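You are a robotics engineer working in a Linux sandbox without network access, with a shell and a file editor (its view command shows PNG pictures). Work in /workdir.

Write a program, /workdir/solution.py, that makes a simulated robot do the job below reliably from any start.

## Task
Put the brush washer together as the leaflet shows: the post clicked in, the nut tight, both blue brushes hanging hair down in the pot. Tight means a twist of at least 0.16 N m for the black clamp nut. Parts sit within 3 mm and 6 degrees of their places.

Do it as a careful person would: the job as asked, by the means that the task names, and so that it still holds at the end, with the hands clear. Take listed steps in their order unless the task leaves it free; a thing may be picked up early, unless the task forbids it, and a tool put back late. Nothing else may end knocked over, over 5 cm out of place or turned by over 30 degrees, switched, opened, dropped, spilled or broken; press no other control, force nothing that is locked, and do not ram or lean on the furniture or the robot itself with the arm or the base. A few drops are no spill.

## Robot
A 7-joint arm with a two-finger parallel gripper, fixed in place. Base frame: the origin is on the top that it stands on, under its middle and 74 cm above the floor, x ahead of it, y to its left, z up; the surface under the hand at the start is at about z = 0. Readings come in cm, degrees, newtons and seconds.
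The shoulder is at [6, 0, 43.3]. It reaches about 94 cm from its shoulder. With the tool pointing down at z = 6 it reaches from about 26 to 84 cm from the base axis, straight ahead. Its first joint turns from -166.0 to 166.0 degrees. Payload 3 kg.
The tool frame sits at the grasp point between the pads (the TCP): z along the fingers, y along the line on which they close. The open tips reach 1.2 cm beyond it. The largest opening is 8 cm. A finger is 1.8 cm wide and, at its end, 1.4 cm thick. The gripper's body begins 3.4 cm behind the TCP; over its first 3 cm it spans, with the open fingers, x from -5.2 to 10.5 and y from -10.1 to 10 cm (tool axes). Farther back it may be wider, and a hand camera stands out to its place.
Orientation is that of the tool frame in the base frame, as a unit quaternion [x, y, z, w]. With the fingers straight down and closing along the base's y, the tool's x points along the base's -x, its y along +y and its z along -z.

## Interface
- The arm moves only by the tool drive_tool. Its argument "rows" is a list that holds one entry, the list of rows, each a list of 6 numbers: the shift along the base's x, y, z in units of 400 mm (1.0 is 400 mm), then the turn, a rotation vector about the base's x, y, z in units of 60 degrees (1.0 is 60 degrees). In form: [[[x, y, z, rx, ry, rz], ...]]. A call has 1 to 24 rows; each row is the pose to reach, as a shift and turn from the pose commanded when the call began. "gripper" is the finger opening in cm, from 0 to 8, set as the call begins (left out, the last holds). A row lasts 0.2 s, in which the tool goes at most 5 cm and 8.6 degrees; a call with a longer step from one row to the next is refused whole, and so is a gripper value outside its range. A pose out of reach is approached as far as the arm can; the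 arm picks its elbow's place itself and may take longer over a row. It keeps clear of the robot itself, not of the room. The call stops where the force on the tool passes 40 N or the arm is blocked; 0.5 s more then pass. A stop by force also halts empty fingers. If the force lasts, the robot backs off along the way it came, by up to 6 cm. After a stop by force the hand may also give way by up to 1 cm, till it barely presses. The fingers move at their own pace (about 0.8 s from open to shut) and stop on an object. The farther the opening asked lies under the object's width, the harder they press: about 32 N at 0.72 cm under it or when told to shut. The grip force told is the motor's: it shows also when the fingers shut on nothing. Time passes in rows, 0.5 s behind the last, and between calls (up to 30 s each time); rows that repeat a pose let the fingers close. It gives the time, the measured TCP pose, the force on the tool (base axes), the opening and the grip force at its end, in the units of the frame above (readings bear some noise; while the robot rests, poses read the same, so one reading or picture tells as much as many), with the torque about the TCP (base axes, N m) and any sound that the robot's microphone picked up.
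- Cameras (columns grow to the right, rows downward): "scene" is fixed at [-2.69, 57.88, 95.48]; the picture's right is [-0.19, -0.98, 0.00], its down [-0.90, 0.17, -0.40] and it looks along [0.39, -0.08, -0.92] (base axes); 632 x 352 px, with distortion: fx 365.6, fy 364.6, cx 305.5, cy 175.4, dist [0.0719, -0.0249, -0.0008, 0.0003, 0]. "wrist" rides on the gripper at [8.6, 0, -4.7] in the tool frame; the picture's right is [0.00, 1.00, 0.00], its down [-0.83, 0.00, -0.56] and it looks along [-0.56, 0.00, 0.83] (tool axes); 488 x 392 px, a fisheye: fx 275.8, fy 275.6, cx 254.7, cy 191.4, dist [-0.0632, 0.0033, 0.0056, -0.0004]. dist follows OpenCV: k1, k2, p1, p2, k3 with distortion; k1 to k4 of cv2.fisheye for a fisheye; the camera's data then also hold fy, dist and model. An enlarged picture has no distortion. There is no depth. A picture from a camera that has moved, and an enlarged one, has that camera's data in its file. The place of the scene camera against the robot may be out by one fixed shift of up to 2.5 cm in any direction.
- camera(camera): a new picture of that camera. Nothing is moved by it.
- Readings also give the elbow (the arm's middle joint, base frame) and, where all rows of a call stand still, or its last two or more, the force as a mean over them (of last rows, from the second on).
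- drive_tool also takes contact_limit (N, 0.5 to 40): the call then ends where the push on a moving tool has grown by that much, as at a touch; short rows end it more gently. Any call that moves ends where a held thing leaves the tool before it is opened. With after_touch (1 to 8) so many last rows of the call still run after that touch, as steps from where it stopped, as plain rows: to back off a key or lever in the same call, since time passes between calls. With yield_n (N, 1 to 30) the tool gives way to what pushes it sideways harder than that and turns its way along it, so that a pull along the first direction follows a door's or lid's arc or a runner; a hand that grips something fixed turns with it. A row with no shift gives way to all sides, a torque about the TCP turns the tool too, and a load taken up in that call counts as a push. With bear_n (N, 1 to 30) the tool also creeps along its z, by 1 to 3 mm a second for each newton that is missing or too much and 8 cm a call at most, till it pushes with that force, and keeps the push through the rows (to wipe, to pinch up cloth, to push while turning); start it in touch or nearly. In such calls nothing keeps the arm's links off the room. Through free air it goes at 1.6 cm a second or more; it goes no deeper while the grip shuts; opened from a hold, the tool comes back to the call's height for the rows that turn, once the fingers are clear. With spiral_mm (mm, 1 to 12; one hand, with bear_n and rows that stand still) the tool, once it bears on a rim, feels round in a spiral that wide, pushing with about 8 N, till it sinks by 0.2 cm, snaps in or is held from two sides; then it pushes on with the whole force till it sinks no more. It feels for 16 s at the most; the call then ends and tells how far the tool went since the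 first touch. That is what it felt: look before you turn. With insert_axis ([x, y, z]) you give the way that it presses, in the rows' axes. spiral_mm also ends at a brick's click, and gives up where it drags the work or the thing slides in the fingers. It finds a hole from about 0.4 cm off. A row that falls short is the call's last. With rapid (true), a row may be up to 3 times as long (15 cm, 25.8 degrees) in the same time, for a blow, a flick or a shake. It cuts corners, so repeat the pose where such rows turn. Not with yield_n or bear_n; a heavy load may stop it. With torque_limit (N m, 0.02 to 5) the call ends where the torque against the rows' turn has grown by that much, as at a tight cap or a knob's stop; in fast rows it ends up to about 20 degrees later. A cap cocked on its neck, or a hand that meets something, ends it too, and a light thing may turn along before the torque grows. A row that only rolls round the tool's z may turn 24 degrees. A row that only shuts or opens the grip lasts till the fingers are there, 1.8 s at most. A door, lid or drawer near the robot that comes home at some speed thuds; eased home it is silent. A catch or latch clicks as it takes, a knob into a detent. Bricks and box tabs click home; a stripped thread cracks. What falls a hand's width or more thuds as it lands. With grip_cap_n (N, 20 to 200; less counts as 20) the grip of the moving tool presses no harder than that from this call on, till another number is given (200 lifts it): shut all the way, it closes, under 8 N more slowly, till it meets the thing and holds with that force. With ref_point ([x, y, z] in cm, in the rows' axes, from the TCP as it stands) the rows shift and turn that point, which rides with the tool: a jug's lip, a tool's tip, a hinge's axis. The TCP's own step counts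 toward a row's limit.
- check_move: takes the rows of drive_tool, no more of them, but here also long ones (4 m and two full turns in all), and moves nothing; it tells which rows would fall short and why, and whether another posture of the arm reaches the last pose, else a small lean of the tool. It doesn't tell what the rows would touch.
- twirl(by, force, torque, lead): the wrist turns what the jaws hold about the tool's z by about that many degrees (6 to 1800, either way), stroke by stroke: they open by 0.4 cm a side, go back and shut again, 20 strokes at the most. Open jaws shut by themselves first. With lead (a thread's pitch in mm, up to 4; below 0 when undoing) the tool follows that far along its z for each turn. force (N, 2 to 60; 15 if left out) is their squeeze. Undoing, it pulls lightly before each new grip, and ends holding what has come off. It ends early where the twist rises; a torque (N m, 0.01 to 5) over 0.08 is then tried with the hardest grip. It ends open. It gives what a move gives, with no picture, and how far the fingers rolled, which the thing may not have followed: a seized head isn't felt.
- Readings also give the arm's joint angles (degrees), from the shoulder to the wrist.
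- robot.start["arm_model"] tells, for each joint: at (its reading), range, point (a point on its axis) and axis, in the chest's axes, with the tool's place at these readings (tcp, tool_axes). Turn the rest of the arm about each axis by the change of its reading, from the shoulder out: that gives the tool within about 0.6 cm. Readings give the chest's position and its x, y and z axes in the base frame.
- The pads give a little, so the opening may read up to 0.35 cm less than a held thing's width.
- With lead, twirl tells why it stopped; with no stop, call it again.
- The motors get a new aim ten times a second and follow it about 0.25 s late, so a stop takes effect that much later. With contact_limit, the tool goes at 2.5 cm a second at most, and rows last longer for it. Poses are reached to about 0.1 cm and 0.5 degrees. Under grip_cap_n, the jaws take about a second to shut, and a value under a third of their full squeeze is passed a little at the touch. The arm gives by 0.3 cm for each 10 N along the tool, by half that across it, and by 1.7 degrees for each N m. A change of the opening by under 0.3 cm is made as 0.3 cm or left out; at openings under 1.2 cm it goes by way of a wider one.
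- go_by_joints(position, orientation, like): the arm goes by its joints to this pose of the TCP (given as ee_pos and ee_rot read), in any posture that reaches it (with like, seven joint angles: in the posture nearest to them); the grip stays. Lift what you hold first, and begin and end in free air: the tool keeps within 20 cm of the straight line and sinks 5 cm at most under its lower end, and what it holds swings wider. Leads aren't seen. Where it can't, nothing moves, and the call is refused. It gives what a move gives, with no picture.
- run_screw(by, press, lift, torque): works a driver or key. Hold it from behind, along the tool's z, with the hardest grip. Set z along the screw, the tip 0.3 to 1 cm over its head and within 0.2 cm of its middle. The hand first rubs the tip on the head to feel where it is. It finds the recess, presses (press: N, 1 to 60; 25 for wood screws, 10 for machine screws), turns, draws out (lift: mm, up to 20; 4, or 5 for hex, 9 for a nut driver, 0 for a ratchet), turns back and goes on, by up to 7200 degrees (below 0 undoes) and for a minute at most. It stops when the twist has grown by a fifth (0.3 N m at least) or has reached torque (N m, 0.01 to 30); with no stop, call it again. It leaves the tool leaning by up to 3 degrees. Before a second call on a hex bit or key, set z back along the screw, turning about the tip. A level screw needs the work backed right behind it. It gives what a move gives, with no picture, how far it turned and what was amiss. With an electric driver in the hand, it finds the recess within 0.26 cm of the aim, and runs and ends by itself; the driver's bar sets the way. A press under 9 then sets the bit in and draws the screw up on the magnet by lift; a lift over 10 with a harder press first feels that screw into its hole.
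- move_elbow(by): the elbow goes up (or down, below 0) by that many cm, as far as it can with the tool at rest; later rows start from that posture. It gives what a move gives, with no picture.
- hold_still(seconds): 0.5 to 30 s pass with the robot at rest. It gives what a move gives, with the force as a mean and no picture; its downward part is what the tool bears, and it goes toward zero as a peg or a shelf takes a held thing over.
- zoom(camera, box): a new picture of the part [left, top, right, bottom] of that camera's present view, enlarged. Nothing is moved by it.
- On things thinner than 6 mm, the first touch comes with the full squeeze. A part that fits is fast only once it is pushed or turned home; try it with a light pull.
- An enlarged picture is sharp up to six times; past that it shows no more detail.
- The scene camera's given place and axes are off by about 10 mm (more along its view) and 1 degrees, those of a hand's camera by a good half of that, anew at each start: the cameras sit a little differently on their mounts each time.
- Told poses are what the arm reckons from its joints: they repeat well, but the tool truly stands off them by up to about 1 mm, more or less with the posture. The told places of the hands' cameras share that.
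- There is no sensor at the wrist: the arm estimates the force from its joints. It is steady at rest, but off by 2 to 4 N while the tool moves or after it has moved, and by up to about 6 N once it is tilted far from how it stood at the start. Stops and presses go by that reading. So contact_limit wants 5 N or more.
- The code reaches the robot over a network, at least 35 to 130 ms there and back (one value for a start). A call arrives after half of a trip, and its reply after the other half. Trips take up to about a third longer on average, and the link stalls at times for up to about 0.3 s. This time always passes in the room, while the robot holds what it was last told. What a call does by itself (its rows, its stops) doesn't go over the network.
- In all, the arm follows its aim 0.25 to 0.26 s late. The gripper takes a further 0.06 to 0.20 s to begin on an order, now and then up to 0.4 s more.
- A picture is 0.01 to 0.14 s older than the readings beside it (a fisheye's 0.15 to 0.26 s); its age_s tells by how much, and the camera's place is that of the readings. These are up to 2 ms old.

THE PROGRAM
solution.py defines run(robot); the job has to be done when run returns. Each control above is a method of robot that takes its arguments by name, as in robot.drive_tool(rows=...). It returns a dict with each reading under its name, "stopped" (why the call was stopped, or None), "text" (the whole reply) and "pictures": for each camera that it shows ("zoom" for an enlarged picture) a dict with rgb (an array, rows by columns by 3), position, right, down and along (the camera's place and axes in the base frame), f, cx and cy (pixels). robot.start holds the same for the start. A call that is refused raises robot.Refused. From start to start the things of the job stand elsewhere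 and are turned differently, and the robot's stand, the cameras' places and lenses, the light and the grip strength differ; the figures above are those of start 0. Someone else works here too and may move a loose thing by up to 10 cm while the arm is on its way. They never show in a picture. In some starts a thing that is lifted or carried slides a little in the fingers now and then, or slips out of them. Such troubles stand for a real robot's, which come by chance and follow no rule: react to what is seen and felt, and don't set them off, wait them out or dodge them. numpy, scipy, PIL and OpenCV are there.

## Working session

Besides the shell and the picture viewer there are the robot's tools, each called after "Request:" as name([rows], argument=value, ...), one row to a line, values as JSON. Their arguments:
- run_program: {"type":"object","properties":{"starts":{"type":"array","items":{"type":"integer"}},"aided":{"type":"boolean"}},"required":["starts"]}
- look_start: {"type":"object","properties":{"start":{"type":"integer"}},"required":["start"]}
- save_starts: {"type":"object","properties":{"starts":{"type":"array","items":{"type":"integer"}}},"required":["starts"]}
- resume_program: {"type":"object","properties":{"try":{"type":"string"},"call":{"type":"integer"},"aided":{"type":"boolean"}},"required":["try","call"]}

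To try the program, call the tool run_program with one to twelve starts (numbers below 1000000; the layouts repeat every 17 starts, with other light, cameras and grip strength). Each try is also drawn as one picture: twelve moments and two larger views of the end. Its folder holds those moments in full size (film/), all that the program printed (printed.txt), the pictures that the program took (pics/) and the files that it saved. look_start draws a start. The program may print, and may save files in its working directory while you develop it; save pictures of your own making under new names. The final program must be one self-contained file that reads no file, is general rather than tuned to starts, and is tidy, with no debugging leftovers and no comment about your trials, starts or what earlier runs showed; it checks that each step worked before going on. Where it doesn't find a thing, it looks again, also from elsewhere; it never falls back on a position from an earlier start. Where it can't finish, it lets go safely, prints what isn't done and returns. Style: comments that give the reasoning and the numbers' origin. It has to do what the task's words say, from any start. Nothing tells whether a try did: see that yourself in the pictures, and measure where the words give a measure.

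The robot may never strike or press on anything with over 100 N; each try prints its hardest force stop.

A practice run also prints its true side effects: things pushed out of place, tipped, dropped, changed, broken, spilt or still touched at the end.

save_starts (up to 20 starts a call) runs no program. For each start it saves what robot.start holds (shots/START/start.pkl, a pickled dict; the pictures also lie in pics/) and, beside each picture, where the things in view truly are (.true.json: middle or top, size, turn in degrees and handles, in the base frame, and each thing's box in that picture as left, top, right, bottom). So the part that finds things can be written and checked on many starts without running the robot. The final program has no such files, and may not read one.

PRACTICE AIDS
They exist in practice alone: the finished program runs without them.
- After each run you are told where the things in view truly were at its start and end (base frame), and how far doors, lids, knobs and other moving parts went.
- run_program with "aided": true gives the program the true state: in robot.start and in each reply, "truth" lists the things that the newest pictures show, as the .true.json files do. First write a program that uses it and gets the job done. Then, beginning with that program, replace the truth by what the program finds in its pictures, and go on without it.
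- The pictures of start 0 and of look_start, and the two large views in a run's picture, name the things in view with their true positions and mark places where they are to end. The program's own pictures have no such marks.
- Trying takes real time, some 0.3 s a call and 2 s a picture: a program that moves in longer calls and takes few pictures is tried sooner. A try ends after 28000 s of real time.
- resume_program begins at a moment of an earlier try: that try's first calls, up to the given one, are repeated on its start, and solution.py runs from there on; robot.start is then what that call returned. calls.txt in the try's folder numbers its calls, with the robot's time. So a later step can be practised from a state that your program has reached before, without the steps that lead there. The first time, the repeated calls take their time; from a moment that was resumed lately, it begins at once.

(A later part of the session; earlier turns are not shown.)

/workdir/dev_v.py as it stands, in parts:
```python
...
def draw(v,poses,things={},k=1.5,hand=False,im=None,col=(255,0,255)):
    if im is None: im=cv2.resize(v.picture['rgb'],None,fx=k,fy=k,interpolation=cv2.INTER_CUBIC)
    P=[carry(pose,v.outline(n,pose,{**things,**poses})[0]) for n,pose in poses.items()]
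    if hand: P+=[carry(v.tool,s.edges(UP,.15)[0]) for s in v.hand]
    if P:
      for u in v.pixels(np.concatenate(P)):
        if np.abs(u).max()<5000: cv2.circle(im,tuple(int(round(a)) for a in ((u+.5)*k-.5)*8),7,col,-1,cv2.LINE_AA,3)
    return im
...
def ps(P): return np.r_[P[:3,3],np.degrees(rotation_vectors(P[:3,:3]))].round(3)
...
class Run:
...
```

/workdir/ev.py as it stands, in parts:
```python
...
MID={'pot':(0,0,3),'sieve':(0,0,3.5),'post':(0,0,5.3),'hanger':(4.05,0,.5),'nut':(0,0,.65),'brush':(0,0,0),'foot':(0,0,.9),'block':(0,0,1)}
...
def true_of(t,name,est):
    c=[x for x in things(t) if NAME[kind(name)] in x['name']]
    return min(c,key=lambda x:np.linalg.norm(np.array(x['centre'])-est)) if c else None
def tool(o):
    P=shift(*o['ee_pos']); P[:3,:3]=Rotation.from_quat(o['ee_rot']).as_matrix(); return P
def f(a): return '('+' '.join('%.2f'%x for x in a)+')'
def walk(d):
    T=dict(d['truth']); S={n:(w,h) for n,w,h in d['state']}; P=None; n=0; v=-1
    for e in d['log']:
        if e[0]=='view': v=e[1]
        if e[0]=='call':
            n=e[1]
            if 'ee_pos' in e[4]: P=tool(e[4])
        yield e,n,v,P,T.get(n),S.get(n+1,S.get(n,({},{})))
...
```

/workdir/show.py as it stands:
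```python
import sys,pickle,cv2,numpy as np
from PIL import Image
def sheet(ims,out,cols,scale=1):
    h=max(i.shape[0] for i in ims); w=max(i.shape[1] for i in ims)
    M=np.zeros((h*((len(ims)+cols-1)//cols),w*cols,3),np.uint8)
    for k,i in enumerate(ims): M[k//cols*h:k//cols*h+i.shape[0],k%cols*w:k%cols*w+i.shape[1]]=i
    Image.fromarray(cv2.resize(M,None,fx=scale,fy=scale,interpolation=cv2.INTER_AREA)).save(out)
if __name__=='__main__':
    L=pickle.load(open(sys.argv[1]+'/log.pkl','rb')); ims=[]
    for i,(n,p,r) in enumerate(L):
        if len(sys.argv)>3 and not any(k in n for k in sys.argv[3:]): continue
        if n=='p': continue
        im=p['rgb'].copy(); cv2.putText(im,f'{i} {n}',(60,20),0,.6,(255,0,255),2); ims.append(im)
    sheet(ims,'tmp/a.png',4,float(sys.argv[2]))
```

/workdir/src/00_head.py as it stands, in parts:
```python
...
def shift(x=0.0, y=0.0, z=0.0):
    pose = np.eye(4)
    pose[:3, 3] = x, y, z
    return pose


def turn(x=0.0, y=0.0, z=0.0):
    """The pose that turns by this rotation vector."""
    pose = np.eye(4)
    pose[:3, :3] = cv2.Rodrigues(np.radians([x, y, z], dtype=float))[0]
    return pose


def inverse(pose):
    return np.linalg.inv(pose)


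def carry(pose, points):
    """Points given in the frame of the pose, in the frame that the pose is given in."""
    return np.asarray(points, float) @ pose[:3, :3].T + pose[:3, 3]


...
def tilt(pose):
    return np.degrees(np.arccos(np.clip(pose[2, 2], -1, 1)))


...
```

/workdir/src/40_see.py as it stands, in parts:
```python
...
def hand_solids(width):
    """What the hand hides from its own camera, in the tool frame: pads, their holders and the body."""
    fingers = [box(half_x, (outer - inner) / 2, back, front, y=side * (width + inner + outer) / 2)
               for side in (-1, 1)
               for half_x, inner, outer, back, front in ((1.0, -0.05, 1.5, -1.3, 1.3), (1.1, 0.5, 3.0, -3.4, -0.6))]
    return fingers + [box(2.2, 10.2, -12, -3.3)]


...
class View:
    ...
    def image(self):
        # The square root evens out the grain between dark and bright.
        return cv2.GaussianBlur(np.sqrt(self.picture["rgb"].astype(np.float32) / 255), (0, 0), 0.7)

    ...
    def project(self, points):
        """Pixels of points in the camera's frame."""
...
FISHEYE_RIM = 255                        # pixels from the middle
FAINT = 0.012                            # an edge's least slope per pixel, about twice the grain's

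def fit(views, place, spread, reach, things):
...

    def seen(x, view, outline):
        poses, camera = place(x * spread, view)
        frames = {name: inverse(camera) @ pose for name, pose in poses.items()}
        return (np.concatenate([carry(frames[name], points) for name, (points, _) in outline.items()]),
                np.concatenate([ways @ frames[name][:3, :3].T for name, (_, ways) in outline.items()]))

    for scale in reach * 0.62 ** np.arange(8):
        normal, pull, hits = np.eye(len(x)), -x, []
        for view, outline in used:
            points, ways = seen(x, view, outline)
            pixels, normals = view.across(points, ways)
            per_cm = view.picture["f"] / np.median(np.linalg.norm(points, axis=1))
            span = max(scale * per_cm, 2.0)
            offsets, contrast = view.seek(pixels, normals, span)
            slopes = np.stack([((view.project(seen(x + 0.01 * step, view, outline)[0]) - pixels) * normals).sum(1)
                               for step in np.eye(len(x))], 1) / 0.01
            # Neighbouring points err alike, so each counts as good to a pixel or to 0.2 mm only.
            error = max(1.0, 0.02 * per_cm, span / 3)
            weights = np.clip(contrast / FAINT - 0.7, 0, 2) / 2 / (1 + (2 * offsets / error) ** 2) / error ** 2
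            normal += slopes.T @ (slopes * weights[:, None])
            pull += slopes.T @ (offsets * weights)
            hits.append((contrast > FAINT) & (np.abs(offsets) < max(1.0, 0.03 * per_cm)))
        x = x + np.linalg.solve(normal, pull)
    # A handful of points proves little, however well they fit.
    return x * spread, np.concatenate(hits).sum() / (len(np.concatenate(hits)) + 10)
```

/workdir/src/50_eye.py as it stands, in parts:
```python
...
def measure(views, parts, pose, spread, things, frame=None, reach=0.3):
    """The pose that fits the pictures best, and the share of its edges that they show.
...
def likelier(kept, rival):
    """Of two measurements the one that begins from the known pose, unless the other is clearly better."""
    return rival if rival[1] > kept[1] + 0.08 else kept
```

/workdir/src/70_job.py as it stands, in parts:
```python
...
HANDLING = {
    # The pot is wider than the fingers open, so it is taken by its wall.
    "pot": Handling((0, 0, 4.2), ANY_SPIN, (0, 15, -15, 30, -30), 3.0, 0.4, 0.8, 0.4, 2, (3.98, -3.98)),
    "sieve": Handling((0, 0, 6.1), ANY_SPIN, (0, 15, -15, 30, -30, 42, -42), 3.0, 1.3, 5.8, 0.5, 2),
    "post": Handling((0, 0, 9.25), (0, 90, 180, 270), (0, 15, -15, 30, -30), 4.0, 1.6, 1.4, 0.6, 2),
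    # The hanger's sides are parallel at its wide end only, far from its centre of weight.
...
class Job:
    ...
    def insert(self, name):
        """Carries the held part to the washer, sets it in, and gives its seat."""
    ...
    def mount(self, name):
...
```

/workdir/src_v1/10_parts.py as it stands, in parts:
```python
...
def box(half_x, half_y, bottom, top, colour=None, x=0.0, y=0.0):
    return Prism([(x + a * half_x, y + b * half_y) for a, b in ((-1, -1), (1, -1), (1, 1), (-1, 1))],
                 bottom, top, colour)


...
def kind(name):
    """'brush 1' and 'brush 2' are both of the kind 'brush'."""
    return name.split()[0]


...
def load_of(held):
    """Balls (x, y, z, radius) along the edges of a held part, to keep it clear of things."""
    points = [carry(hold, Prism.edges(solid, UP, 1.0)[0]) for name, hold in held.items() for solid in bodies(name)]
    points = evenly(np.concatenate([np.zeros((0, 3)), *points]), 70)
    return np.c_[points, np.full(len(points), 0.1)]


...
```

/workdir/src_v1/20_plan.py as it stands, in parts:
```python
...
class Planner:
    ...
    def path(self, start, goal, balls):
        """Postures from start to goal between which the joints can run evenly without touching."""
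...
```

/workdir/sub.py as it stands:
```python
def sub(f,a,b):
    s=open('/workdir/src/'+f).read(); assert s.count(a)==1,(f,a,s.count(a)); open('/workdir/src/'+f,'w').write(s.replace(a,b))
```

View /workdir/tmp/a.png

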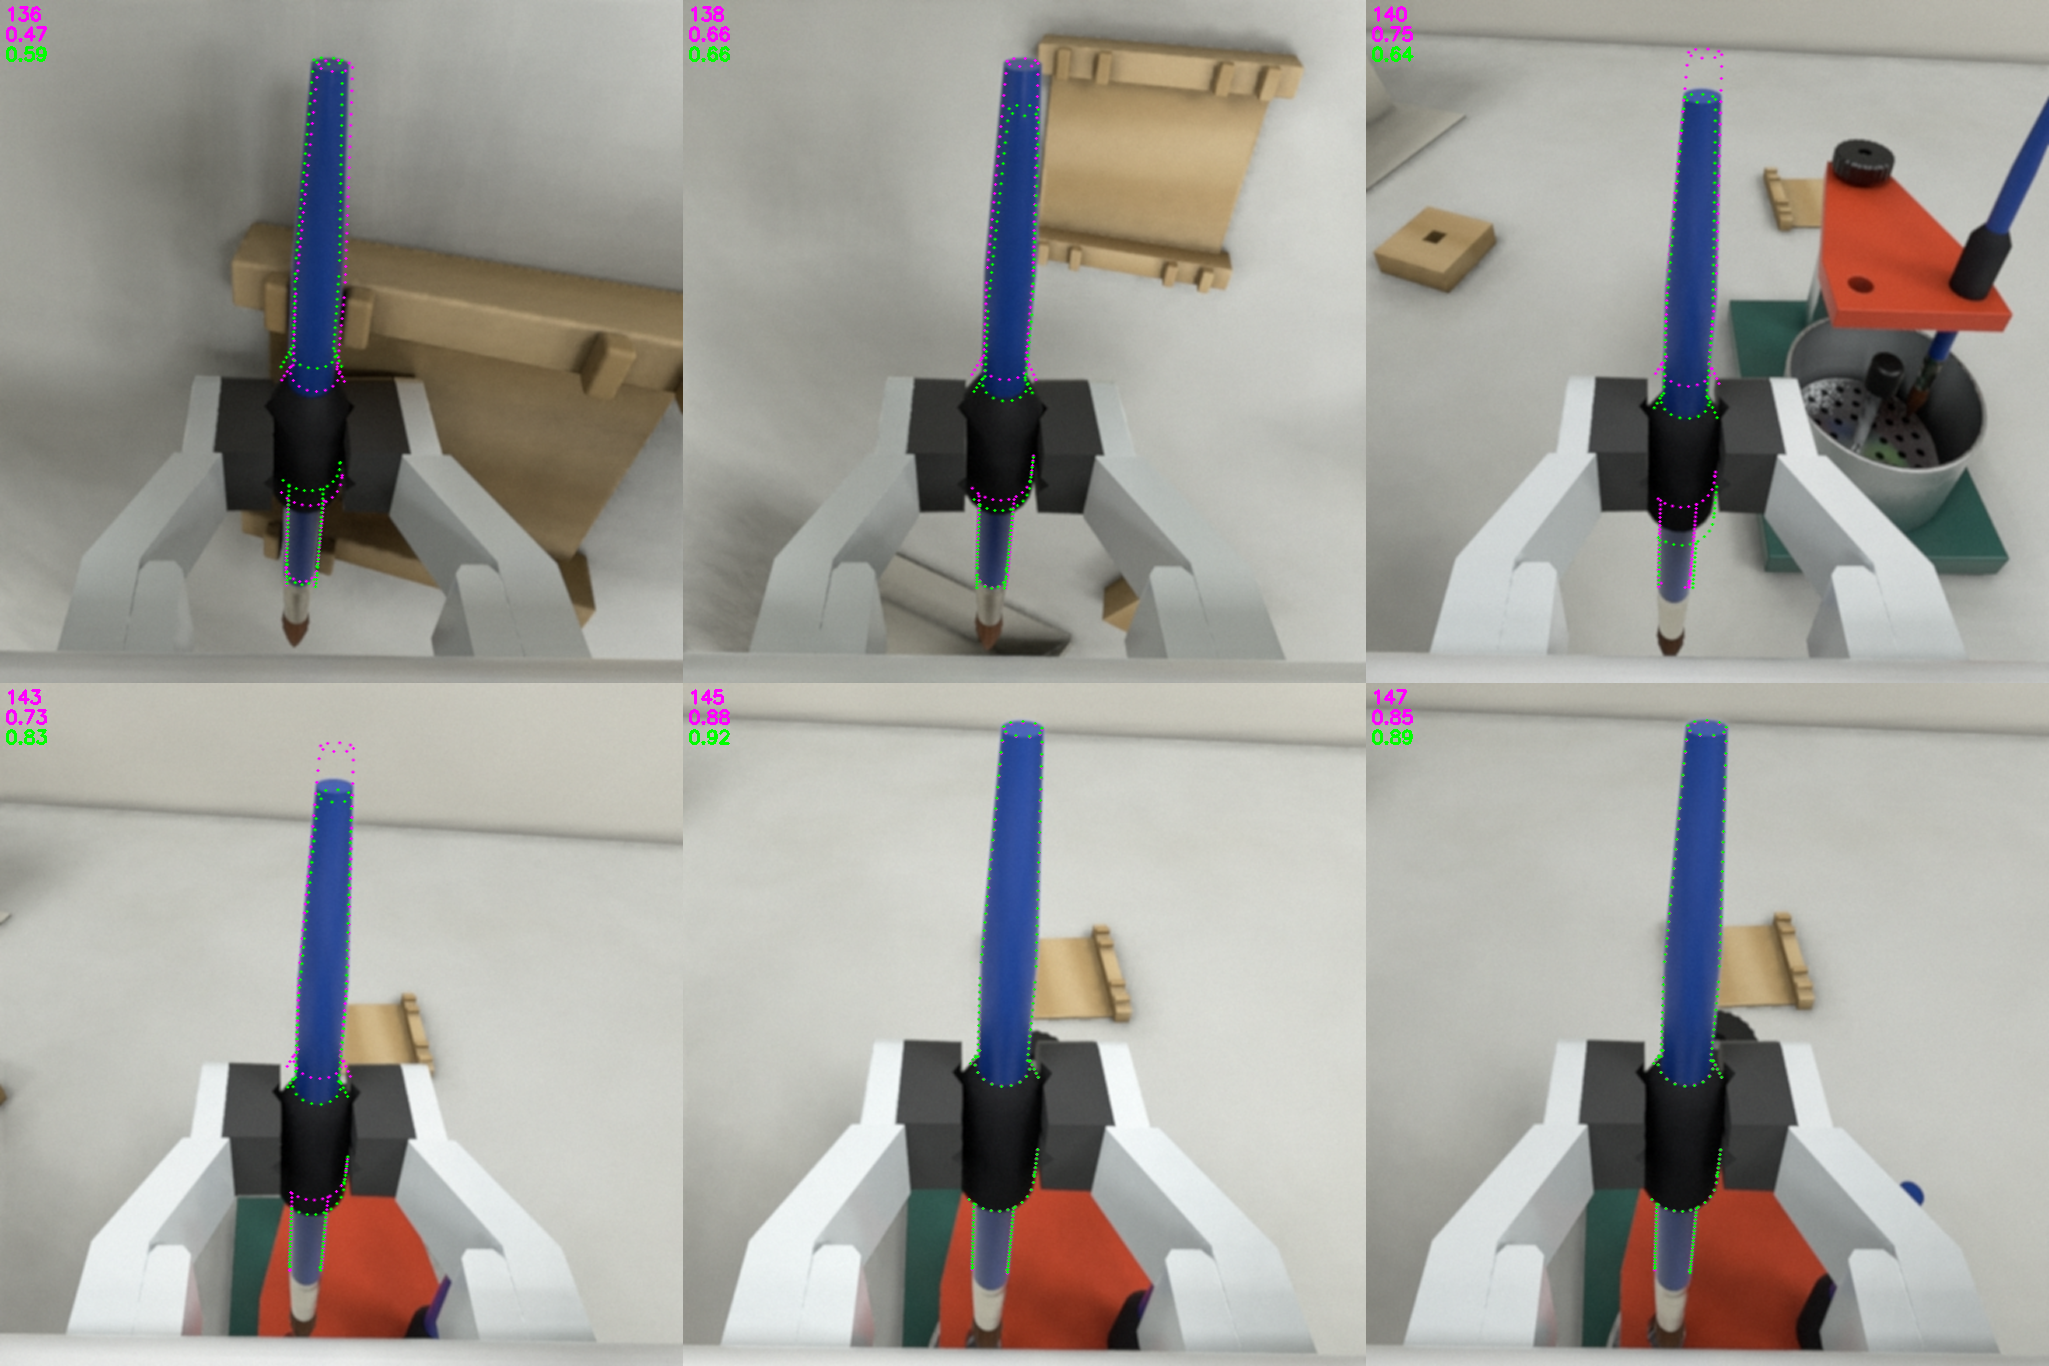

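```bash
cd /workdir && cat > tmp/t14.py <<'E'
import sys; sys.path.insert(0,'.')
from dev_v import *
# where the hand's body begins in the fisheye's middle column, as x on planes of the tool frame
for r in ['016_start2','016_start3','016_start6','016_start7','016_start16','016_start29','015_start1','015_start4']:
    R=Run(r); ims=np.array([R.V[i].image[:,245:265].mean(1) for i in range(0,len(R.V),3) if 'dist' in R.views[i][0]])
    g=np.median(np.linalg.norm(np.gradient(ims,axis=1),axis=2),0); row=330+g[330:388].argmax()
    v=R.V[0]; out=[]
    for z in (-3.4,-3.8,-4.2):
        xs=np.linspace(-6,6,600); px=v.project(carry(inverse(R.mount),np.c_[xs,0*xs,0*xs+z])); out.append(xs[np.abs(px[:,1]-row).argmin()])
    print(r,row,R.mount[:3,3],np.round(out,2))
E
python tmp/t14.py
```

```text
016_start2 358 [ 8.26   0.28  -4.932] [3.92 5.04 6.  ]
016_start3 379 [ 8.936 -0.035 -5.632] [0.97 2.39 3.82]
016_start6 373 [ 8.697 -0.045 -5.461] [2.05 3.34 4.62]
016_start7 365 [ 8.923 -0.674 -6.194] [0.51 1.69 2.89]
016_start16 387 [ 8.772  0.086 -5.364] [0.35 2.07 3.78]
016_start29 335 [ 9.202  0.026 -5.422] [4.94 5.78 6.  ]
015_start1 354 [ 8.891  0.138 -4.96 ] [4.8  5.84 6.  ]
015_start4 352 [ 9.156 -0.113 -5.079] [4.94 5.94 6.  ]
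```

```bash
cd /workdir && cat > tmp/t14.py <<'E'
import sys; sys.path.insert(0,'.')
from dev_v import *
ims=[]
for r in ['016_start2','016_start3','016_start6','016_start7','016_start16','016_start29','015_start1','015_start4']:
    R=Run(r); v=R.V[5]; im=cv2.resize(v.picture['rgb'],None,fx=3,fy=3,interpolation=cv2.INTER_CUBIC)
    for (x,z),c in (((2.2,-3.3),(255,0,255)),((1.0,-3.4),(0,255,0)),((2.6,-4.2),(0,255,255))):
        for u in v.project(carry(inverse(R.mount),[(x,y,z) for y in np.linspace(-5,5,41)])): cv2.circle(im,tuple((u*3).astype(int).tolist()),2,c,-1)
    ims.append(im[930:,400:1100]); print(r,ps(R.told)[:3],ps(inverse(R.told)@R.mount))
sheet(ims,'tmp/a.png',2)
E
python tmp/t14.py
```

```text
016_start2 [ 8.44  0.02 -4.66] [ 0.26   0.301 -0.123 -0.703  0.196  0.049]
016_start3 [ 8.64  -0.107 -4.69 ] [ 0.073  0.286 -0.946  0.185  0.346 -0.265]
016_start6 [ 8.65  0.09 -4.68] [-0.135  0.4   -0.672  0.374  0.658 -0.038]
016_start7 [ 8.49   0.057 -4.67 ] [-0.733  0.501 -1.502 -0.103 -0.373 -0.332]
016_start16 [ 8.66   0.063 -4.7  ] [ 0.023  0.281 -0.612 -0.514  0.698 -0.085]
016_start29 [ 8.67   0.043 -4.67 ] [-0.016 -0.016 -0.92   0.161 -0.162 -0.209]
015_start1 [ 8.479  0.053 -4.653] [ 0.085 -0.167 -0.485 -0.107 -0.304  0.084]
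015_start4 [ 8.5   0.04 -4.67] [-0.152 -0.313 -0.707  0.167 -0.46   0.305]
```

View /workdir/tmp/a.png

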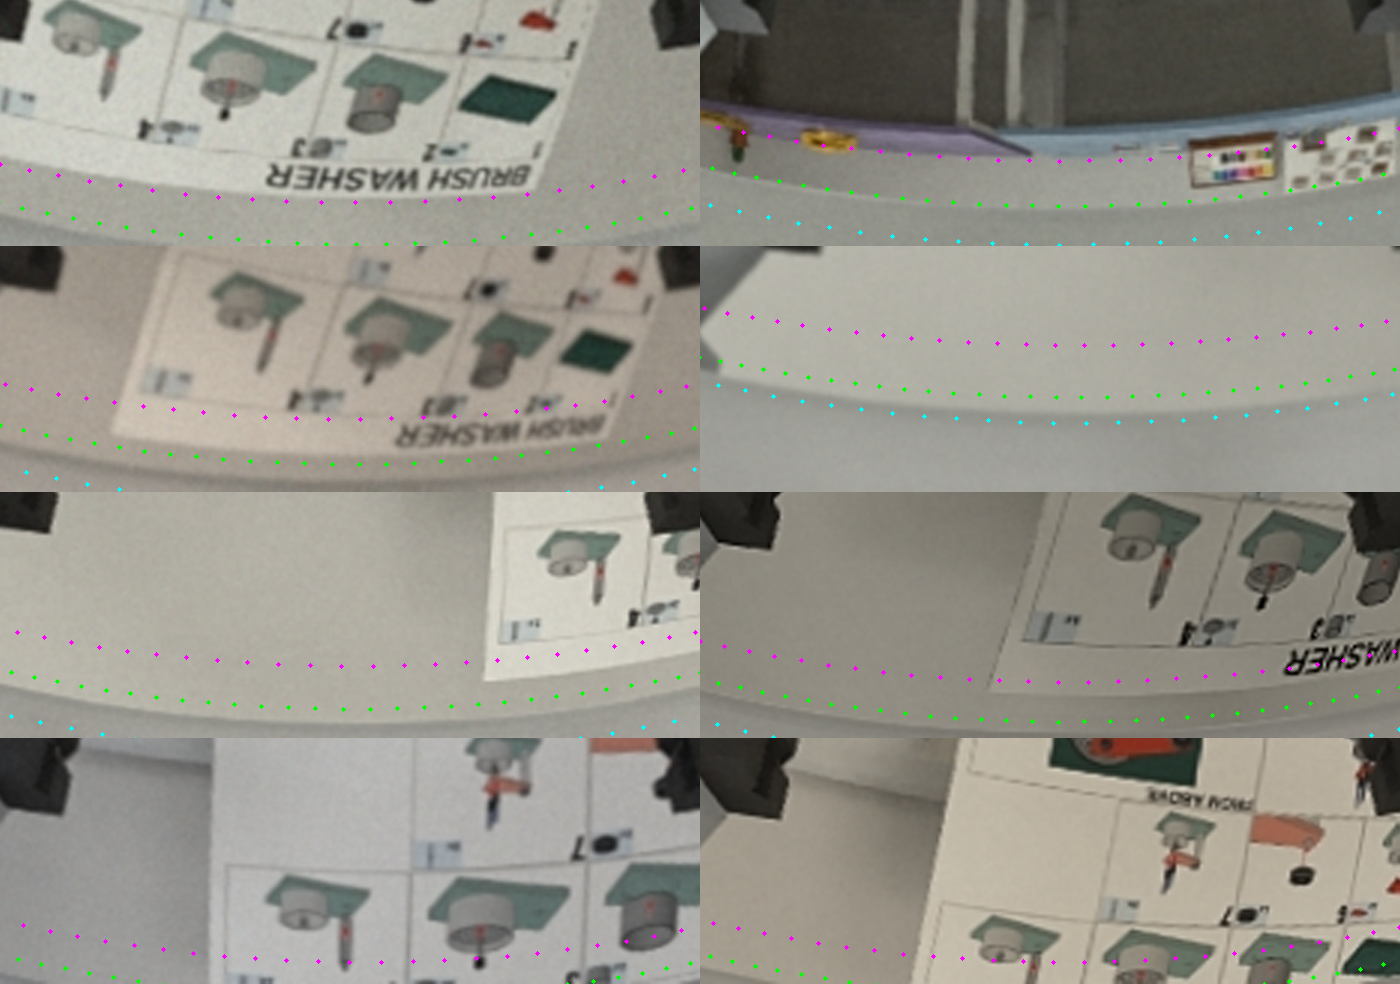

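```bash
cd /workdir && python - <<'E'
from sub import sub
sub('40_see.py','box(2.2, 10.2, -12, -3.3)','box(1.5, 10.2, -12, -3.55)')
sub('40_see.py','''        normal, pull, hits = np.eye(len(x)), -x, []
''','''        normal, pull, found, total = np.eye(len(x)), -x, 0, 0
''')
sub('40_see.py','''            # Neighbouring points err alike, so each counts as good to a pixel or to 0.2 mm only.
            error = max(1.0, 0.02 * per_cm, span / 3)
            weights = np.clip(contrast / FAINT - 0.7, 0, 2) / 2 / (1 + (2 * offsets / error) ** 2) / error ** 2
''','''            # Edges that run alike tell much the same, so those of a rare direction are worth more.
            worth = np.minimum(CROWD / ((normals @ normals.T) ** 32).sum(1), 1)
            # Neighbouring points err alike, so each counts as good to a pixel or to 0.2 mm only.
            error = max(1.0, 0.02 * per_cm, span / 3)
            weights = worth * np.clip(contrast / FAINT - 0.7, 0, 2) / 2 / (1 + (2 * offsets / error) ** 2) / error ** 2
''')
sub('40_see.py','''            hits.append((contrast > FAINT) & (np.abs(offsets) < max(1.0, 0.03 * per_cm)))
''','''            found += worth @ ((contrast > FAINT) & (np.abs(offsets) < max(1.0, 0.03 * per_cm)))
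            total += worth.sum()
''')
sub('40_see.py','np.concatenate(hits).sum() / (len(np.concatenate(hits)) + 10)','found / (total + 10)')
sub('40_see.py','FAINT = 0.012 ','CROWD = 25\nFAINT = 0.012 ')
E
cat > tmp/t15.py <<'E'
import sys; sys.path.insert(0,'.')
from ev import *
import time, dev_v
def seen_hold(views,name,hold,bias,first,others):
    how=HANDLING[kind(name)]; tool=views[0].tool; parts={name:bias@hold}; views=views[-1:]
    frame=tool@turn(y=np.degrees(np.arctan2(-tool[2,0],-tool[2,2])))
    br=kind(name)=='brush'
    if first:
        pose,share=measure(views,parts,tool,(.1,.1,.1,.5,.7,.7),others,tool,.2); return inverse(tool)@pose@parts[name],share,share
    def fitted(x,z,sw):
        return measure(views,parts,frame@shift(x,0,z)@turn(y=sw)@inverse(frame)@tool,(.15 if br else .02,.01,.2,.3,how.swing/3,.1),others,frame,.2)
    kept=fitted(0,0,0)
    sw=(0,-how.swing/2,how.swing/2,-how.swing,how.swing) if how.swing>2 else (0,)
    best=kept
    if kept[1]<SK:
        best=likelier(kept,max((fitted(x,z,s) for x in ((0,-.35,.35) if br else (0,)) for z in (0,.35,.7,1.05) for s in (sw[:3] if br else sw)),key=lambda r:r[1]))
    return inverse(tool)@best[0]@parts[name],best[1],kept[1]
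SK=.8
for r in sorted(glob.glob('runs/'+sys.argv[1])):
    R=Run(r.split('/')[1]); d=R.__dict__; print('#',r); first=False
    for e,n,v,P,t,(w,h) in walk(d):
        if e[0]=='measure': m=e
        if e[0]=='say' and e[1].startswith('width'): first=True
        if e[0]=='say' and e[1].startswith('hold') and any(k in e[1] for k in sys.argv[2:]):
            name=list(m[2])[0]; views=[R.V[i] for i in m[1]]; t0=time.time()
            if first: hold=m[2][name]; bias=np.eye(4)
            seen,sh,ks=seen_hold(views,name,hold,bias,first,{k:p for k,p in w.items() if k not in('unknown','wall','rest',name)})
            if first: bias=seen@inverse(hold); o='BIAS'+f(ps(bias))
            seen=inverse(bias)@seen; pts=load_of({name:np.eye(4)})[:,:3]; dd=np.linalg.norm(carry(seen,pts)-carry(hold,pts),axis=1).max()
            if not first: o='d %.2f slip%s'%(dd,f(ps(seen@inverse(hold))[[0,2,4]]))
            est=carry(P@seen,MID[kind(name)]); x=true_of(t,name,est)
            if dd>.25: hold=seen; o+=' ADOPT'
            first=False
            print(n,name[:7],'%.2f %.2f'%(ks,sh),o,'err',x and f((P[:3,:3].T@(est-x['centre']))),'t %.1f'%tilt(P@seen),x and x['tilt'],'%.1fs'%(time.time()-t0))
E
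python tmp/t15.py '016_start7' brush hanger nut; python tmp/t15.py '016_start3' hanger
```

```text
# runs/016_start7
190 hanger 0.75 0.75 BIAS(-0.01 -0.07 -0.02 0.04 0.32 -0.14) err (-0.07 0.06 -0.15) t 0.3 0 0.1s
194 hanger 0.67 0.67 d 0.03 slip(0.01 0.00 -0.20) err (-0.08 0.10 -0.13) t 0.5 0 1.1s
201 hanger 0.66 0.66 d 0.47 slip(0.01 0.04 -2.69) ADOPT err (-0.01 0.04 -0.12) t 2.6 3 1.1s
206 hanger 0.64 0.64 d 0.07 slip(0.01 0.02 -0.31) err (0.02 0.03 -0.13) t 2.9 3 1.1s
210 hanger 0.62 0.62 d 0.06 slip(0.01 0.02 -0.25) err (-0.02 -0.04 -0.17) t 0.2 0 1.1s
215 hanger 0.73 0.73 d 0.03 slip(-0.00 0.01 0.25) err (-0.03 0.03 -0.13) t 1.1 1 1.0s
237 nut 0.67 0.67 BIAS(-0.01 -0.06 0.02 -0.08 0.31 -0.04) err (-0.07 0.10 -0.10) t 0.3 0 0.0s
241 nut 0.64 0.64 d 0.01 slip(-0.00 -0.00 0.09) err (-0.08 0.02 -0.21) t 0.4 0 0.1s
246 nut 0.62 0.62 d 0.24 slip(-0.06 0.22 0.20) err (-0.05 0.05 -0.19) t 0.2 1 0.2s
251 nut 0.63 0.63 d 0.24 slip(-0.06 0.23 0.14) err (-0.08 0.02 -0.24) t 0.1 1 0.2s
259 nut 0.49 0.49 d 0.20 slip(-0.04 0.20 -0.01) err (-0.05 0.05 -0.18) t 1.5 0 0.2s
288 brush 1 0.74 0.74 BIAS(0.05 -0.07 -0.13 0.00 -0.12 -0.32) err (-0.13 -0.03 -0.02) t 89.9 90 0.0s
292 brush 1 0.80 0.80 d 0.04 slip(0.01 0.00 0.16) err (-0.10 -0.04 -0.09) t 89.7 90 0.0s
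299 brush 1 0.84 0.84 d 0.05 slip(0.00 0.03 0.07) err (-0.14 -0.03 0.04) t 0.2 0 0.0s
306 brush 1 0.79 0.79 d 0.04 slip(0.01 0.02 0.11) err (-0.13 -0.00 -0.03) t 0.2 0 1.0s
310 brush 1 0.79 0.79 d 0.05 slip(0.01 0.02 0.15) err (-0.07 -0.01 0.03) t 0.4 0 1.0s
317 brush 1 0.77 0.77 d 0.05 slip(-0.00 0.04 -0.03) err (-0.12 0.02 0.00) t 0.2 0 0.9s
342 brush 2 0.56 0.56 BIAS(-0.01 -0.09 -0.09 0.01 -0.25 0.41) err (-0.13 0.02 -0.02) t 90.2 90 0.1s
346 brush 2 0.46 0.63 d 0.49 slip(-0.35 0.23 -0.92) ADOPT err (-0.42 -0.05 0.20) t 91.0 90 1.2s
354 brush 2 0.45 0.65 d 0.38 slip(-0.28 -0.23 0.29) ADOPT err (-0.33 0.12 0.14) t 3.2 3 1.1s
360 brush 2 0.65 0.65 d 0.07 slip(0.03 -0.04 0.23) err (-0.32 0.04 0.14) t 3.1 3 0.9s
364 brush 2 0.58 0.58 d 0.09 slip(0.05 -0.05 0.24) err (-0.31 0.02 0.18) t 5.8 5 1.1s
369 brush 2 0.55 0.55 d 0.11 slip(0.07 -0.07 0.18) err (-0.31 0.03 0.08) t 5.9 5 1.1s
373 brush 2 0.60 0.60 d 0.10 slip(0.07 -0.06 0.13) err (-0.31 0.04 0.11) t 5.4 5 1.1s
377 brush 2 0.65 0.65 d 0.08 slip(0.05 -0.05 0.10) err (-0.35 0.04 0.11) t 6.0 5 1.1s
383 brush 2 0.58 0.58 d 0.09 slip(0.04 -0.06 0.17) err (-0.36 -0.01 0.17) t 6.1 6 1.2s
387 brush 2 0.59 0.59 d 0.12 slip(0.07 -0.07 0.21) err (-0.22 -0.01 0.07) t 6.1 6 1.2s
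394 brush 2 0.72 0.72 d 0.13 slip(0.08 -0.04 -0.31) err (-0.25 0.05 0.22) t 6.5 7 0.7s
# runs/016_start3
182 hanger 0.90 0.90 BIAS(-0.13 0.04 0.05 0.30 0.32 -0.01) err (0.12 -0.03 -0.08) t 0.4 0 0.1s
186 hanger 0.90 0.90 d 0.00 slip(0.00 -0.00 0.01) err (0.04 -0.01 -0.05) t 0.2 0 0.1s
192 hanger 0.90 0.90 d 0.02 slip(0.00 -0.00 -0.10) err (0.05 -0.04 -0.07) t 0.2 0 0.1s
197 hanger 0.90 0.90 d 0.02 slip(0.00 -0.00 -0.10) err (0.04 0.06 -0.04) t 0.2 0 0.1s
203 hanger 0.33 0.78 d 1.14 slip(0.01 -0.01 -6.88) ADOPT err (0.00 -0.01 -0.10) t 7.4 7 1.0s
208 hanger 0.79 0.79 d 0.02 slip(0.01 -0.01 0.07) err (0.02 -0.02 -0.04) t 7.0 7 1.2s
213 hanger 0.84 0.84 d 0.02 slip(0.01 -0.01 0.08) err (0.04 0.06 -0.07) t 24.5 24 0.1s
218 hanger 0.83 0.83 d 0.03 slip(0.01 -0.02 0.07) err (-0.01 0.01 -0.03) t 24.5 24 0.1s
222 hanger 0.84 0.84 d 0.03 slip(0.02 -0.02 0.08) err (-0.00 0.04 -0.05) t 24.5 24 0.1s
227 hanger 0.83 0.83 d 0.02 slip(0.01 -0.01 0.10) err (0.06 -0.01 -0.09) t 24.4 24 0.1s
```

```bash
cd /workdir && sed -i 's/(.15 if br else .02,.01,.2,.3,how.swing\/3,.1)/(.15 if br else .02,.03,.2,.4,how.swing\/3,.4)/; s/if dd>.25/if dd>.15/' tmp/t15.py && (python tmp/t15.py '016_start[27]*' pot sieve post brush nut hanger > tmp/o1.txt & python tmp/t15.py '016_start16' pot sieve post brush nut hanger > tmp/o2.txt; python tmp/t15.py '015_start[67]' hanger > tmp/o3.txt; wait); cat tmp/o1.txt tmp/o2.txt | awk '/^#|BIAS|ADOPT/{print;next} {for(i=1;i<=NF;i++) if($i=="d" && $(i+1)>0.09) print}' | cut -c1-130; grep -E "^#|ADOPT" tmp/o3.txt | cut -c1-130
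```

```text
# runs/016_start2
52 pot 0.46 0.46 BIAS(-0.04 0.00 -0.01 0.08 -0.01 -0.13) err (0.02 -0.07 0.02) t 0.3 0 0.0s
95 sieve 0.40 0.40 BIAS(-0.06 -0.02 0.03 0.01 0.74 -0.01) err (-0.25 -0.03 0.34) t 0.2 0 0.1s
99 sieve 0.45 0.45 d 0.10 slip(-0.02 -0.03 0.69) err (-0.23 0.04 0.32) t 0.5 0 0.3s
105 sieve 0.30 0.42 d 0.38 slip(0.17 0.31 0.34) ADOPT err (-0.05 0.01 0.70) t 0.1 0 0.3s
120 sieve 0.56 0.65 d 1.03 slip(0.50 0.89 0.08) ADOPT err (0.43 0.00 1.54) t 0.1 0 0.1s
142 post 0.67 0.67 BIAS(-0.01 -0.02 0.00 -0.08 -0.28 -0.01) err (-0.05 0.01 -0.05) t 0.1 0 0.0s
188 hanger 0.80 0.80 BIAS(-0.05 -0.02 0.01 0.26 0.04 0.09) err (-0.08 -0.01 -0.06) t 0.4 0 0.1s
208 hanger 0.86 0.86 d 0.28 slip(-0.00 -0.03 -1.49) ADOPT err (0.03 -0.03 -0.10) t 2.1 2 0.1s
232 nut 0.69 0.69 BIAS(0.02 -0.01 -0.03 0.23 0.07 -0.12) err (0.03 0.03 -0.08) t 0.3 0 0.0s
283 brush 1 0.81 0.81 BIAS(0.07 -0.01 0.06 -0.03 0.32 0.14) err (-0.04 0.06 -0.14) t 89.9 90 0.1s
286 brush 1 0.51 0.84 d 0.47 slip(-0.05 0.40 0.63) ADOPT err (-0.09 -0.01 -0.12) t 90.5 89 1.4s
291 brush 1 0.83 0.83 d 0.24 slip(0.02 0.03 -1.22) ADOPT err (-0.06 -0.02 -0.08) t 0.5 1 0.1s
305 brush 1 0.79 0.79 d 0.18 slip(-0.04 0.02 1.22) ADOPT err (-0.12 -0.08 -0.15) t 0.6 0 1.0s
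328 brush 2 0.75 0.75 BIAS(-0.04 -0.02 0.04 0.01 0.27 0.10) err (0.01 0.01 -0.14) t 90.4 90 0.0s
# runs/016_start29
51 pot 0.61 0.61 BIAS(-0.01 -0.00 0.01 0.12 0.29 0.03) err (-0.01 0.04 -0.04) t 0.4 0 0.0s
94 sieve 0.76 0.76 BIAS(-0.00 0.02 -0.00 -0.09 -0.43 -0.00) err (-0.00 0.02 -0.10) t 0.1 0 0.1s
138 post 0.75 0.75 BIAS(-0.07 0.02 0.03 -0.01 -0.04 0.02) err (-0.02 -0.03 -0.10) t 0.1 0 0.0s
187 hanger 0.79 0.79 BIAS(-0.01 0.01 0.02 -0.04 -0.18 -0.31) err (-0.02 0.04 -0.17) t 0.3 0 0.1s
211 hanger 0.80 0.80 d 0.17 slip(-0.01 -0.01 1.00) ADOPT err (-0.04 -0.00 -0.16) t 1.5 2 1.0s
233 nut 0.66 0.66 BIAS(-0.01 0.01 -0.02 -0.07 0.41 -0.04) err (-0.03 -0.01 -0.06) t 0.4 0 0.0s
282 brush 1 0.78 0.78 BIAS(0.08 -0.10 -0.10 0.02 -0.13 0.01) err (-0.06 0.17 -0.03) t 90.0 90 0.0s
286 brush 1 0.77 0.77 d 0.29 slip(-0.07 -0.17 1.05) ADOPT err (0.03 0.10 -0.06) t 88.9 89 0.9s
290 brush 1 0.82 0.82 d 0.13 slip(-0.06 -0.03 0.68) err (-0.06 0.14 -0.04) t 88.2 88 0.0s
294 brush 1 0.78 0.78 d 0.14 slip(-0.05 -0.04 0.89) err (0.03 0.15 -0.04) t 88.0 88 1.0s
302 brush 1 0.74 0.74 d 0.18 slip(-0.03 -0.06 1.09) ADOPT err (-0.00 0.12 -0.05) t 87.8 88 1.0s
319 brush 1 0.77 0.77 BIAS(-0.04 0.01 0.06 -0.00 -0.45 -0.05) err (0.07 -0.01 -0.26) t 89.6 90 0.1s
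339 brush 1 0.68 0.68 d 0.10 slip(-0.04 0.05 -0.39) err (0.12 -0.00 -0.16) t 0.3 0 1.3s
346 brush 1 0.75 0.84 d 0.30 slip(0.05 0.04 1.38) ADOPT err (0.21 0.01 -0.16) t 1.1 1 0.9s
370 brush 2 0.83 0.83 BIAS(-0.02 -0.06 0.01 0.01 0.01 0.06) err (0.07 0.06 -0.18) t 90.0 90 0.0s
# runs/016_start7
51 pot 0.29 0.29 BIAS(-0.06 -0.01 -0.05 0.37 -0.31 0.21) err (0.05 0.14 -0.05) t 0.3 0 0.1s
60 pot 0.38 0.38 d 0.12 slip(-0.02 -0.03 -0.21) err (-0.05 0.12 -0.01) t 0.5 1 0.3s
65 pot 0.43 0.43 d 0.13 slip(-0.02 -0.03 -0.22) err (0.00 0.08 0.00) t 0.5 1 0.3s
73 pot 0.55 0.55 d 0.12 slip(-0.02 -0.02 -0.35) err (-0.06 0.05 -0.01) t 1.7 1 0.1s
95 sieve 0.59 0.59 BIAS(0.13 -0.05 -0.09 -0.07 -0.72 0.00) err (-0.29 0.07 -0.03) t 0.2 0 0.1s
138 post 0.72 0.72 BIAS(-0.12 -0.06 0.04 0.07 -0.15 -0.01) err (-0.08 0.01 -0.16) t 0.5 0 0.0s
160 post 0.60 0.60 d 0.13 slip(-0.01 0.01 0.67) err (-0.24 0.05 -0.06) t 1.1 1 0.2s
190 hanger 0.75 0.75 BIAS(-0.01 -0.07 -0.02 0.04 0.32 -0.14) err (-0.07 0.06 -0.15) t 0.3 0 0.1s
201 hanger 0.60 0.60 d 0.45 slip(0.01 0.04 -2.54) ADOPT err (-0.01 0.03 -0.13) t 2.5 3 1.0s
237 nut 0.67 0.67 BIAS(-0.01 -0.06 0.02 -0.08 0.31 -0.04) err (-0.07 0.10 -0.10) t 0.3 0 0.0s
246 nut 0.61 0.61 d 0.23 slip(-0.06 0.22 0.19) ADOPT err (-0.05 0.05 -0.19) t 0.2 1 0.2s
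288 brush 1 0.74 0.74 BIAS(0.05 -0.07 -0.13 0.00 -0.12 -0.32) err (-0.13 -0.03 -0.02) t 89.9 90 0.0s
342 brush 2 0.56 0.56 BIAS(-0.01 -0.09 -0.09 0.01 -0.25 0.41) err (-0.13 0.02 -0.02) t 90.2 90 0.1s
346 brush 2 0.79 0.79 d 0.14 slip(0.02 -0.06 0.33) err (-0.05 -0.09 -0.05) t 89.8 90 1.2s
354 brush 2 0.40 0.80 d 0.43 slip(-0.33 -0.22 0.35) ADOPT err (-0.03 0.09 -0.04) t 2.2 3 1.2s
394 brush 2 0.87 0.87 d 0.40 slip(0.02 -0.04 -2.02) ADOPT err (-0.01 0.02 -0.03) t 7.2 7 0.0s
# runs/016_start16
75 pot 0.46 0.46 BIAS(0.01 0.00 0.02 -0.10 0.16 -0.03) err (-0.07 0.01 -0.07) t 0.2 0 0.0s
115 sieve 0.42 0.42 BIAS(-0.02 0.02 -0.01 0.17 0.55 -0.19) err (-0.06 0.02 0.00) t 0.4 0 0.1s
145 sieve 0.39 0.39 BIAS(-0.04 0.03 0.06 0.01 0.50 -0.01) err (-0.22 0.02 0.21) t 0.4 0 0.1s
186 post 0.67 0.67 BIAS(-0.06 0.03 0.03 0.01 -0.24 0.04) err (0.05 -0.02 -0.15) t 0.4 0 0.0s
233 hanger 0.88 0.88 BIAS(-0.05 0.03 0.02 0.12 0.10 -0.05) err (-0.02 -0.02 -0.13) t 0.1 0 0.1s
243 hanger 0.48 0.90 d 0.43 slip(-0.03 -0.01 2.65) ADOPT err (-0.10 0.02 -0.12) t 2.9 3 1.3s
254 hanger 0.88 0.88 d 0.14 slip(-0.01 -0.01 -0.81) err (-0.09 0.03 -0.21) t 1.2 1 0.1s
277 nut 0.69 0.69 BIAS(-0.03 0.02 -0.01 0.06 0.23 0.03) err (-0.15 0.03 -0.08) t 0.3 0 0.0s
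328 brush 1 0.78 0.78 BIAS(-0.01 0.03 0.01 0.01 0.20 -0.10) err (0.02 0.00 -0.15) t 90.1 90 0.0s
332 brush 1 0.81 0.81 d 0.12 slip(-0.02 0.08 -0.33) err (0.03 -0.02 -0.15) t 90.4 90 0.0s
337 brush 1 0.42 0.76 d 0.31 slip(0.15 0.26 -0.09) ADOPT err (0.04 -0.06 -0.26) t 90.0 89 1.0s
341 brush 1 0.78 0.78 d 0.20 slip(-0.03 0.05 0.87) ADOPT err (-0.04 0.04 -0.24) t 90.9 89 0.9s
349 brush 1 0.71 0.79 d 0.25 slip(-0.01 -0.02 1.56) ADOPT err (0.04 -0.05 -0.24) t 88.7 89 1.0s
366 brush 1 0.76 0.76 BIAS(0.02 0.03 -0.05 -0.01 0.00 0.06) err (-0.07 -0.01 -0.11) t 90.1 90 0.0s
417 brush 2 0.84 0.84 BIAS(-0.02 0.03 0.01 -0.00 0.19 -0.02) err (0.04 -0.02 -0.18) t 90.2 90 0.0s
# runs/015_start6
250 hanger 0.42 0.69 d 1.63 slip(0.00 0.19 -8.84) ADOPT err (0.00 0.05 -0.29) t 8.8 11 1.2s
276 hanger 0.36 0.62 d 1.75 slip(-0.01 0.29 -9.02) ADOPT err (-0.00 0.04 -0.25) t 14.2 17 1.0s
# runs/015_start7
```

```bash
cd /workdir && python ev.py '016_start[27]' 75-125 sight near hold confirm plan | grep -v " pot" | cut -c1-150; cat tmp/refine.py | head -50
```

```text
# 016_start2 table -0.03
79 v28 plan sieve [4.1] [[0.0 0.0 6.1 -76.37 132.27 20.46]] 
85 v30 sight sieve 0.44 0.73 [0.02 0.15 -0.09 0.14 0.12 -0.05] 
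90 v32 near sieve 0.65 0.59 [0.03 0.01 -0.03 -0.02 0.03 0.01] 
95 v34 hold sieve 0.72 1.4 [0.02 -0.02 -0.25 0.06 -0.17 -0.04]  H(-0.25 -0.03 0.34) t0
99 v36 hold sieve 0.69 1.4 [0.01 -0.01 -0.03 -0.1 0.13 0.06]  H(-0.24 0.04 0.37) t0
105 v38 hold sieve 0.63 1.4 [0.01 -0.01 -0.01 -0.07 -0.06 0.04]  H(-0.23 0.02 0.40) t0
110 v41 hold sieve 0.64 1.4 [0.01 -0.0 -0.02 -0.03 -0.05 0.02]  H(-0.25 -0.06 0.37) t0
114 v43 hold sieve 0.69 1.4 [0.01 -0.01 -0.01 -0.19 -0.04 0.11]  H(-0.20 0.02 0.34) t0
120 v45 hold sieve 0.88 1.4 [-0.02 0.0 -0.05 -0.14 2.76 0.09] 
# 016_start7 table -0.02
80 v28 plan sieve [1.0] [[0.0 0.0 6.1 0.01 -0.02 0.0]] 
85 v30 sight sieve 0.35 0.65 [0.23 0.22 -0.04 -0.01 0.01 0.09] 
90 v32 near sieve 0.65 0.7 [-0.01 -0.03 0.09 0.09 -0.02 0.0] 
95 v34 hold sieve 0.54 1.38 [0.02 -0.04 -0.03 -0.1 0.23 -0.01]  H(-0.29 0.07 -0.03) t0
99 v36 hold sieve 0.65 1.38 [0.02 -0.02 -0.02 0.15 -0.19 -0.0]  H(-0.24 0.12 -0.07) t0
104 v38 hold sieve 0.63 1.38 [0.03 -0.02 -0.02 -0.17 -0.58 0.0]  H(-0.26 0.09 -0.01) t0
109 v41 hold sieve 0.6 1.38 [0.01 -0.02 -0.0 0.14 -0.33 -0.0]  H(-0.30 0.05 -0.02) t0
116 v44 hold sieve 0.72 1.38 [0.01 -0.01 -0.02 0.2 -1.22 0.0]  H(-0.28 0.09 -0.04) t0
123 v48 confirm sieve 0.75 [0.04 -0.08 0.2 0.46 -0.41 0.02] 
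123 v48 plan post [4.9] [[-0.0 0.0 9.25 110.4 -110.4 29.58]] 
import sys; sys.path.insert(0,'.')
from ev import *
import dev_v
def hs(width):
    fingers = [box(half_x, (outer - inner) / 2, back, front, y=side * (width + inner + outer) / 2) for side in (-1, 1)
               for half_x, inner, outer, back, front in ((1.0, -0.05, 1.5, -1.3, 1.3), (1.1, 0.5, 3.0, -3.4, -0.6))]
    return fingers + [box(2.0, 10.2, -12, -3.4)]
dev_v.hand_solids=hs
K=sys.argv[1]
MOD={'nut':(lambda r,z0,rt,rh,zt:[Rod(.7,0,z0),Rod(r,z0,zt,to=rt),Rod(r,z0,z0),Rod(rt,zt,zt,'black'),Rod(rh,zt,zt)],[1.38,.45,1.31,.32,1.3],[.02,.04,.02,.015,0]),
 'pot':(lambda r,ri,zt,rf,zf,zb,rb:[Cup(r,zb,zt,'grey'),Rod(ri,zt,zt),Rod(rf,zf,zf)],[4.2,4.0,6.0,4.0,.4,0.0,4.2],[.03,.03,.04,.05,.08,.04,0]),
 'brush':(lambda rs,rc,zc,z3,z5,re,ze,zf,rf,zh,zb,rb,z0:[Rod(rs,zf,z0,'blue'),Rod(rc,z0,zc,'black',to=rc),Rod(rc,z0,z0),Rod(rc,zc,z3,to=.42),Rod(.42,z3,z3),Rod(rs,z3,z5,'blue',to=rs),Rod(rs,z5,ze,'blue',to=re),Rod(re,ze,ze),Rod(rf,zh,zf,to=rs),Rod(rf,zh,zh),Rod(rb,zb,zh,'brown',to=rf),Rod(.03,-8.5,zb,'brown',to=rb)],
    [.39,.7,2.4,3.0,5.5,.2,8.4,-3.9,.3,-6.1,-6.75,.37,0.],[.01,.015,.1,.08,.3,.015,.06,.06,.02,.06,.12,.02,0])}
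mk,th,st=MOD[K]; th=np.array(th); cases=[]
for r in sorted(glob.glob('runs/015_*'))+['runs/009_start1']:
    R=Run(r.split('/')[1]); L=[e for e in R.log if e[0] in('measure','say')]
    for i,e in enumerate(L):
        if e[0]=='say' and e[1].startswith('near '+K):
            m=L[i-2]; cases.append(([R.V[j] for j in m[1]],m[2],m[8][0].copy(),m[5],R.table)); c=cases[-1]
            if K!='brush': c[2][2,3]=R.table; c[2][:3,:3]=np.eye(3)
print(len(cases))
def score(th,show=False):
    SOLIDS[K]=mk(*th); tot=[]
    for V,parts,pose,things,tz in cases:
        p,sh=measure(V,parts,pose,(.2,.2,.03 if K!='brush' else .1,.1,.1,1),things,reach=.12); s=[]; name=list(parts)[0]
        for v in V:
            pts,ways=v.outline(name,p,things)
            if len(pts)<5: continue
            F=inverse(v.camera)@p; q=carry(F,pts); px,nr=v.across(q,ways@F[:3,:3].T); per=v.picture['f']/np.linalg.norm(q,axis=1)
            o,c=v.seek(px,nr,max(2,.1*np.median(per))); s.append(np.mean(np.clip(c/FAINT-.7,0,1.5)/1.5*np.exp(-(o/np.maximum(.03*per,.8))**2)))
        tot.append(np.mean(s))
        if show: print('   ',round(sh,2),round(tot[-1],2),ps(inverse(pose)@p))
    return np.mean(tot)
best=score(th); print(best)
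for sweep in range(3):
    for i in np.flatnonzero(st):
        for sg in (1,-1):
            moved=False
            while True:
                t=th.copy(); t[i]+=sg*st[i]*(1,.6,.4)[sweep]; s=score(t)
                if s>best+1e-4: best,th,moved=s,t,True
                else: break
            if moved: break
    print(round(best,3),th,flush=True)
score(th,True)
```

```bash
cd /workdir && cat > tmp/t16.py <<'E'
import sys; sys.path.insert(0,'.')
from ev import *
ims=[]
for r,ids in (('016_start2',(30,32,48)),('016_start7',(30,32,48))):
    R=Run(r); last={}
    for e,n,v,P,t,_ in walk(R.__dict__):
        if e[0]=='view' and v in ids:
            x=true_of(t,'sieve',0); V=R.V[v]; pose=shift(*x['centre'])@shift(z=-3.5); s=1.3*488/V.size[0]
            im=cv2.resize(V.picture['rgb'],None,fx=s,fy=s,interpolation=cv2.INTER_CUBIC)
            ims.append(draw(V,{'sieve':pose},{},s,im=im)[:634]); print(x)
sheet(ims,'tmp/a.png',3)
E
python tmp/t16.py | cut -c1-250
```

```text
{'name': 'rinsing sieve', 'centre': [44.6, 73.1, 3.5], 'size': [7.2, 7.2, 7.0], 'yaw': 58.0, 'tilt': 0, 'foot_top_z': [0.0, 7.0]}
{'name': 'rinsing sieve', 'centre': [44.6, 73.1, 3.5], 'size': [7.2, 7.2, 7.0], 'yaw': 58.0, 'tilt': 0, 'foot_top_z': [0.0, 7.0]}
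{'name': 'rinsing sieve', 'centre': [21.6, 49.5, 4.9], 'size': [7.2, 7.2, 7.0], 'yaw': -146.0, 'tilt': 0, 'foot_top_z': [1.4, 8.4]}
{'name': 'rinsing sieve', 'centre': [56.6, 18.7, 3.5], 'size': [7.2, 7.2, 7.0], 'yaw': 159.0, 'tilt': 0, 'foot_top_z': [0.0, 7.0]}
{'name': 'rinsing sieve', 'centre': [56.6, 18.7, 3.5], 'size': [7.2, 7.2, 7.0], 'yaw': 159.0, 'tilt': 0, 'foot_top_z': [0.0, 7.0]}
{'name': 'rinsing sieve', 'centre': [71.6, 13.8, 4.9], 'size': [7.2, 7.2, 7.0], 'yaw': 137.0, 'tilt': 0, 'foot_top_z': [1.4, 8.4]}
```

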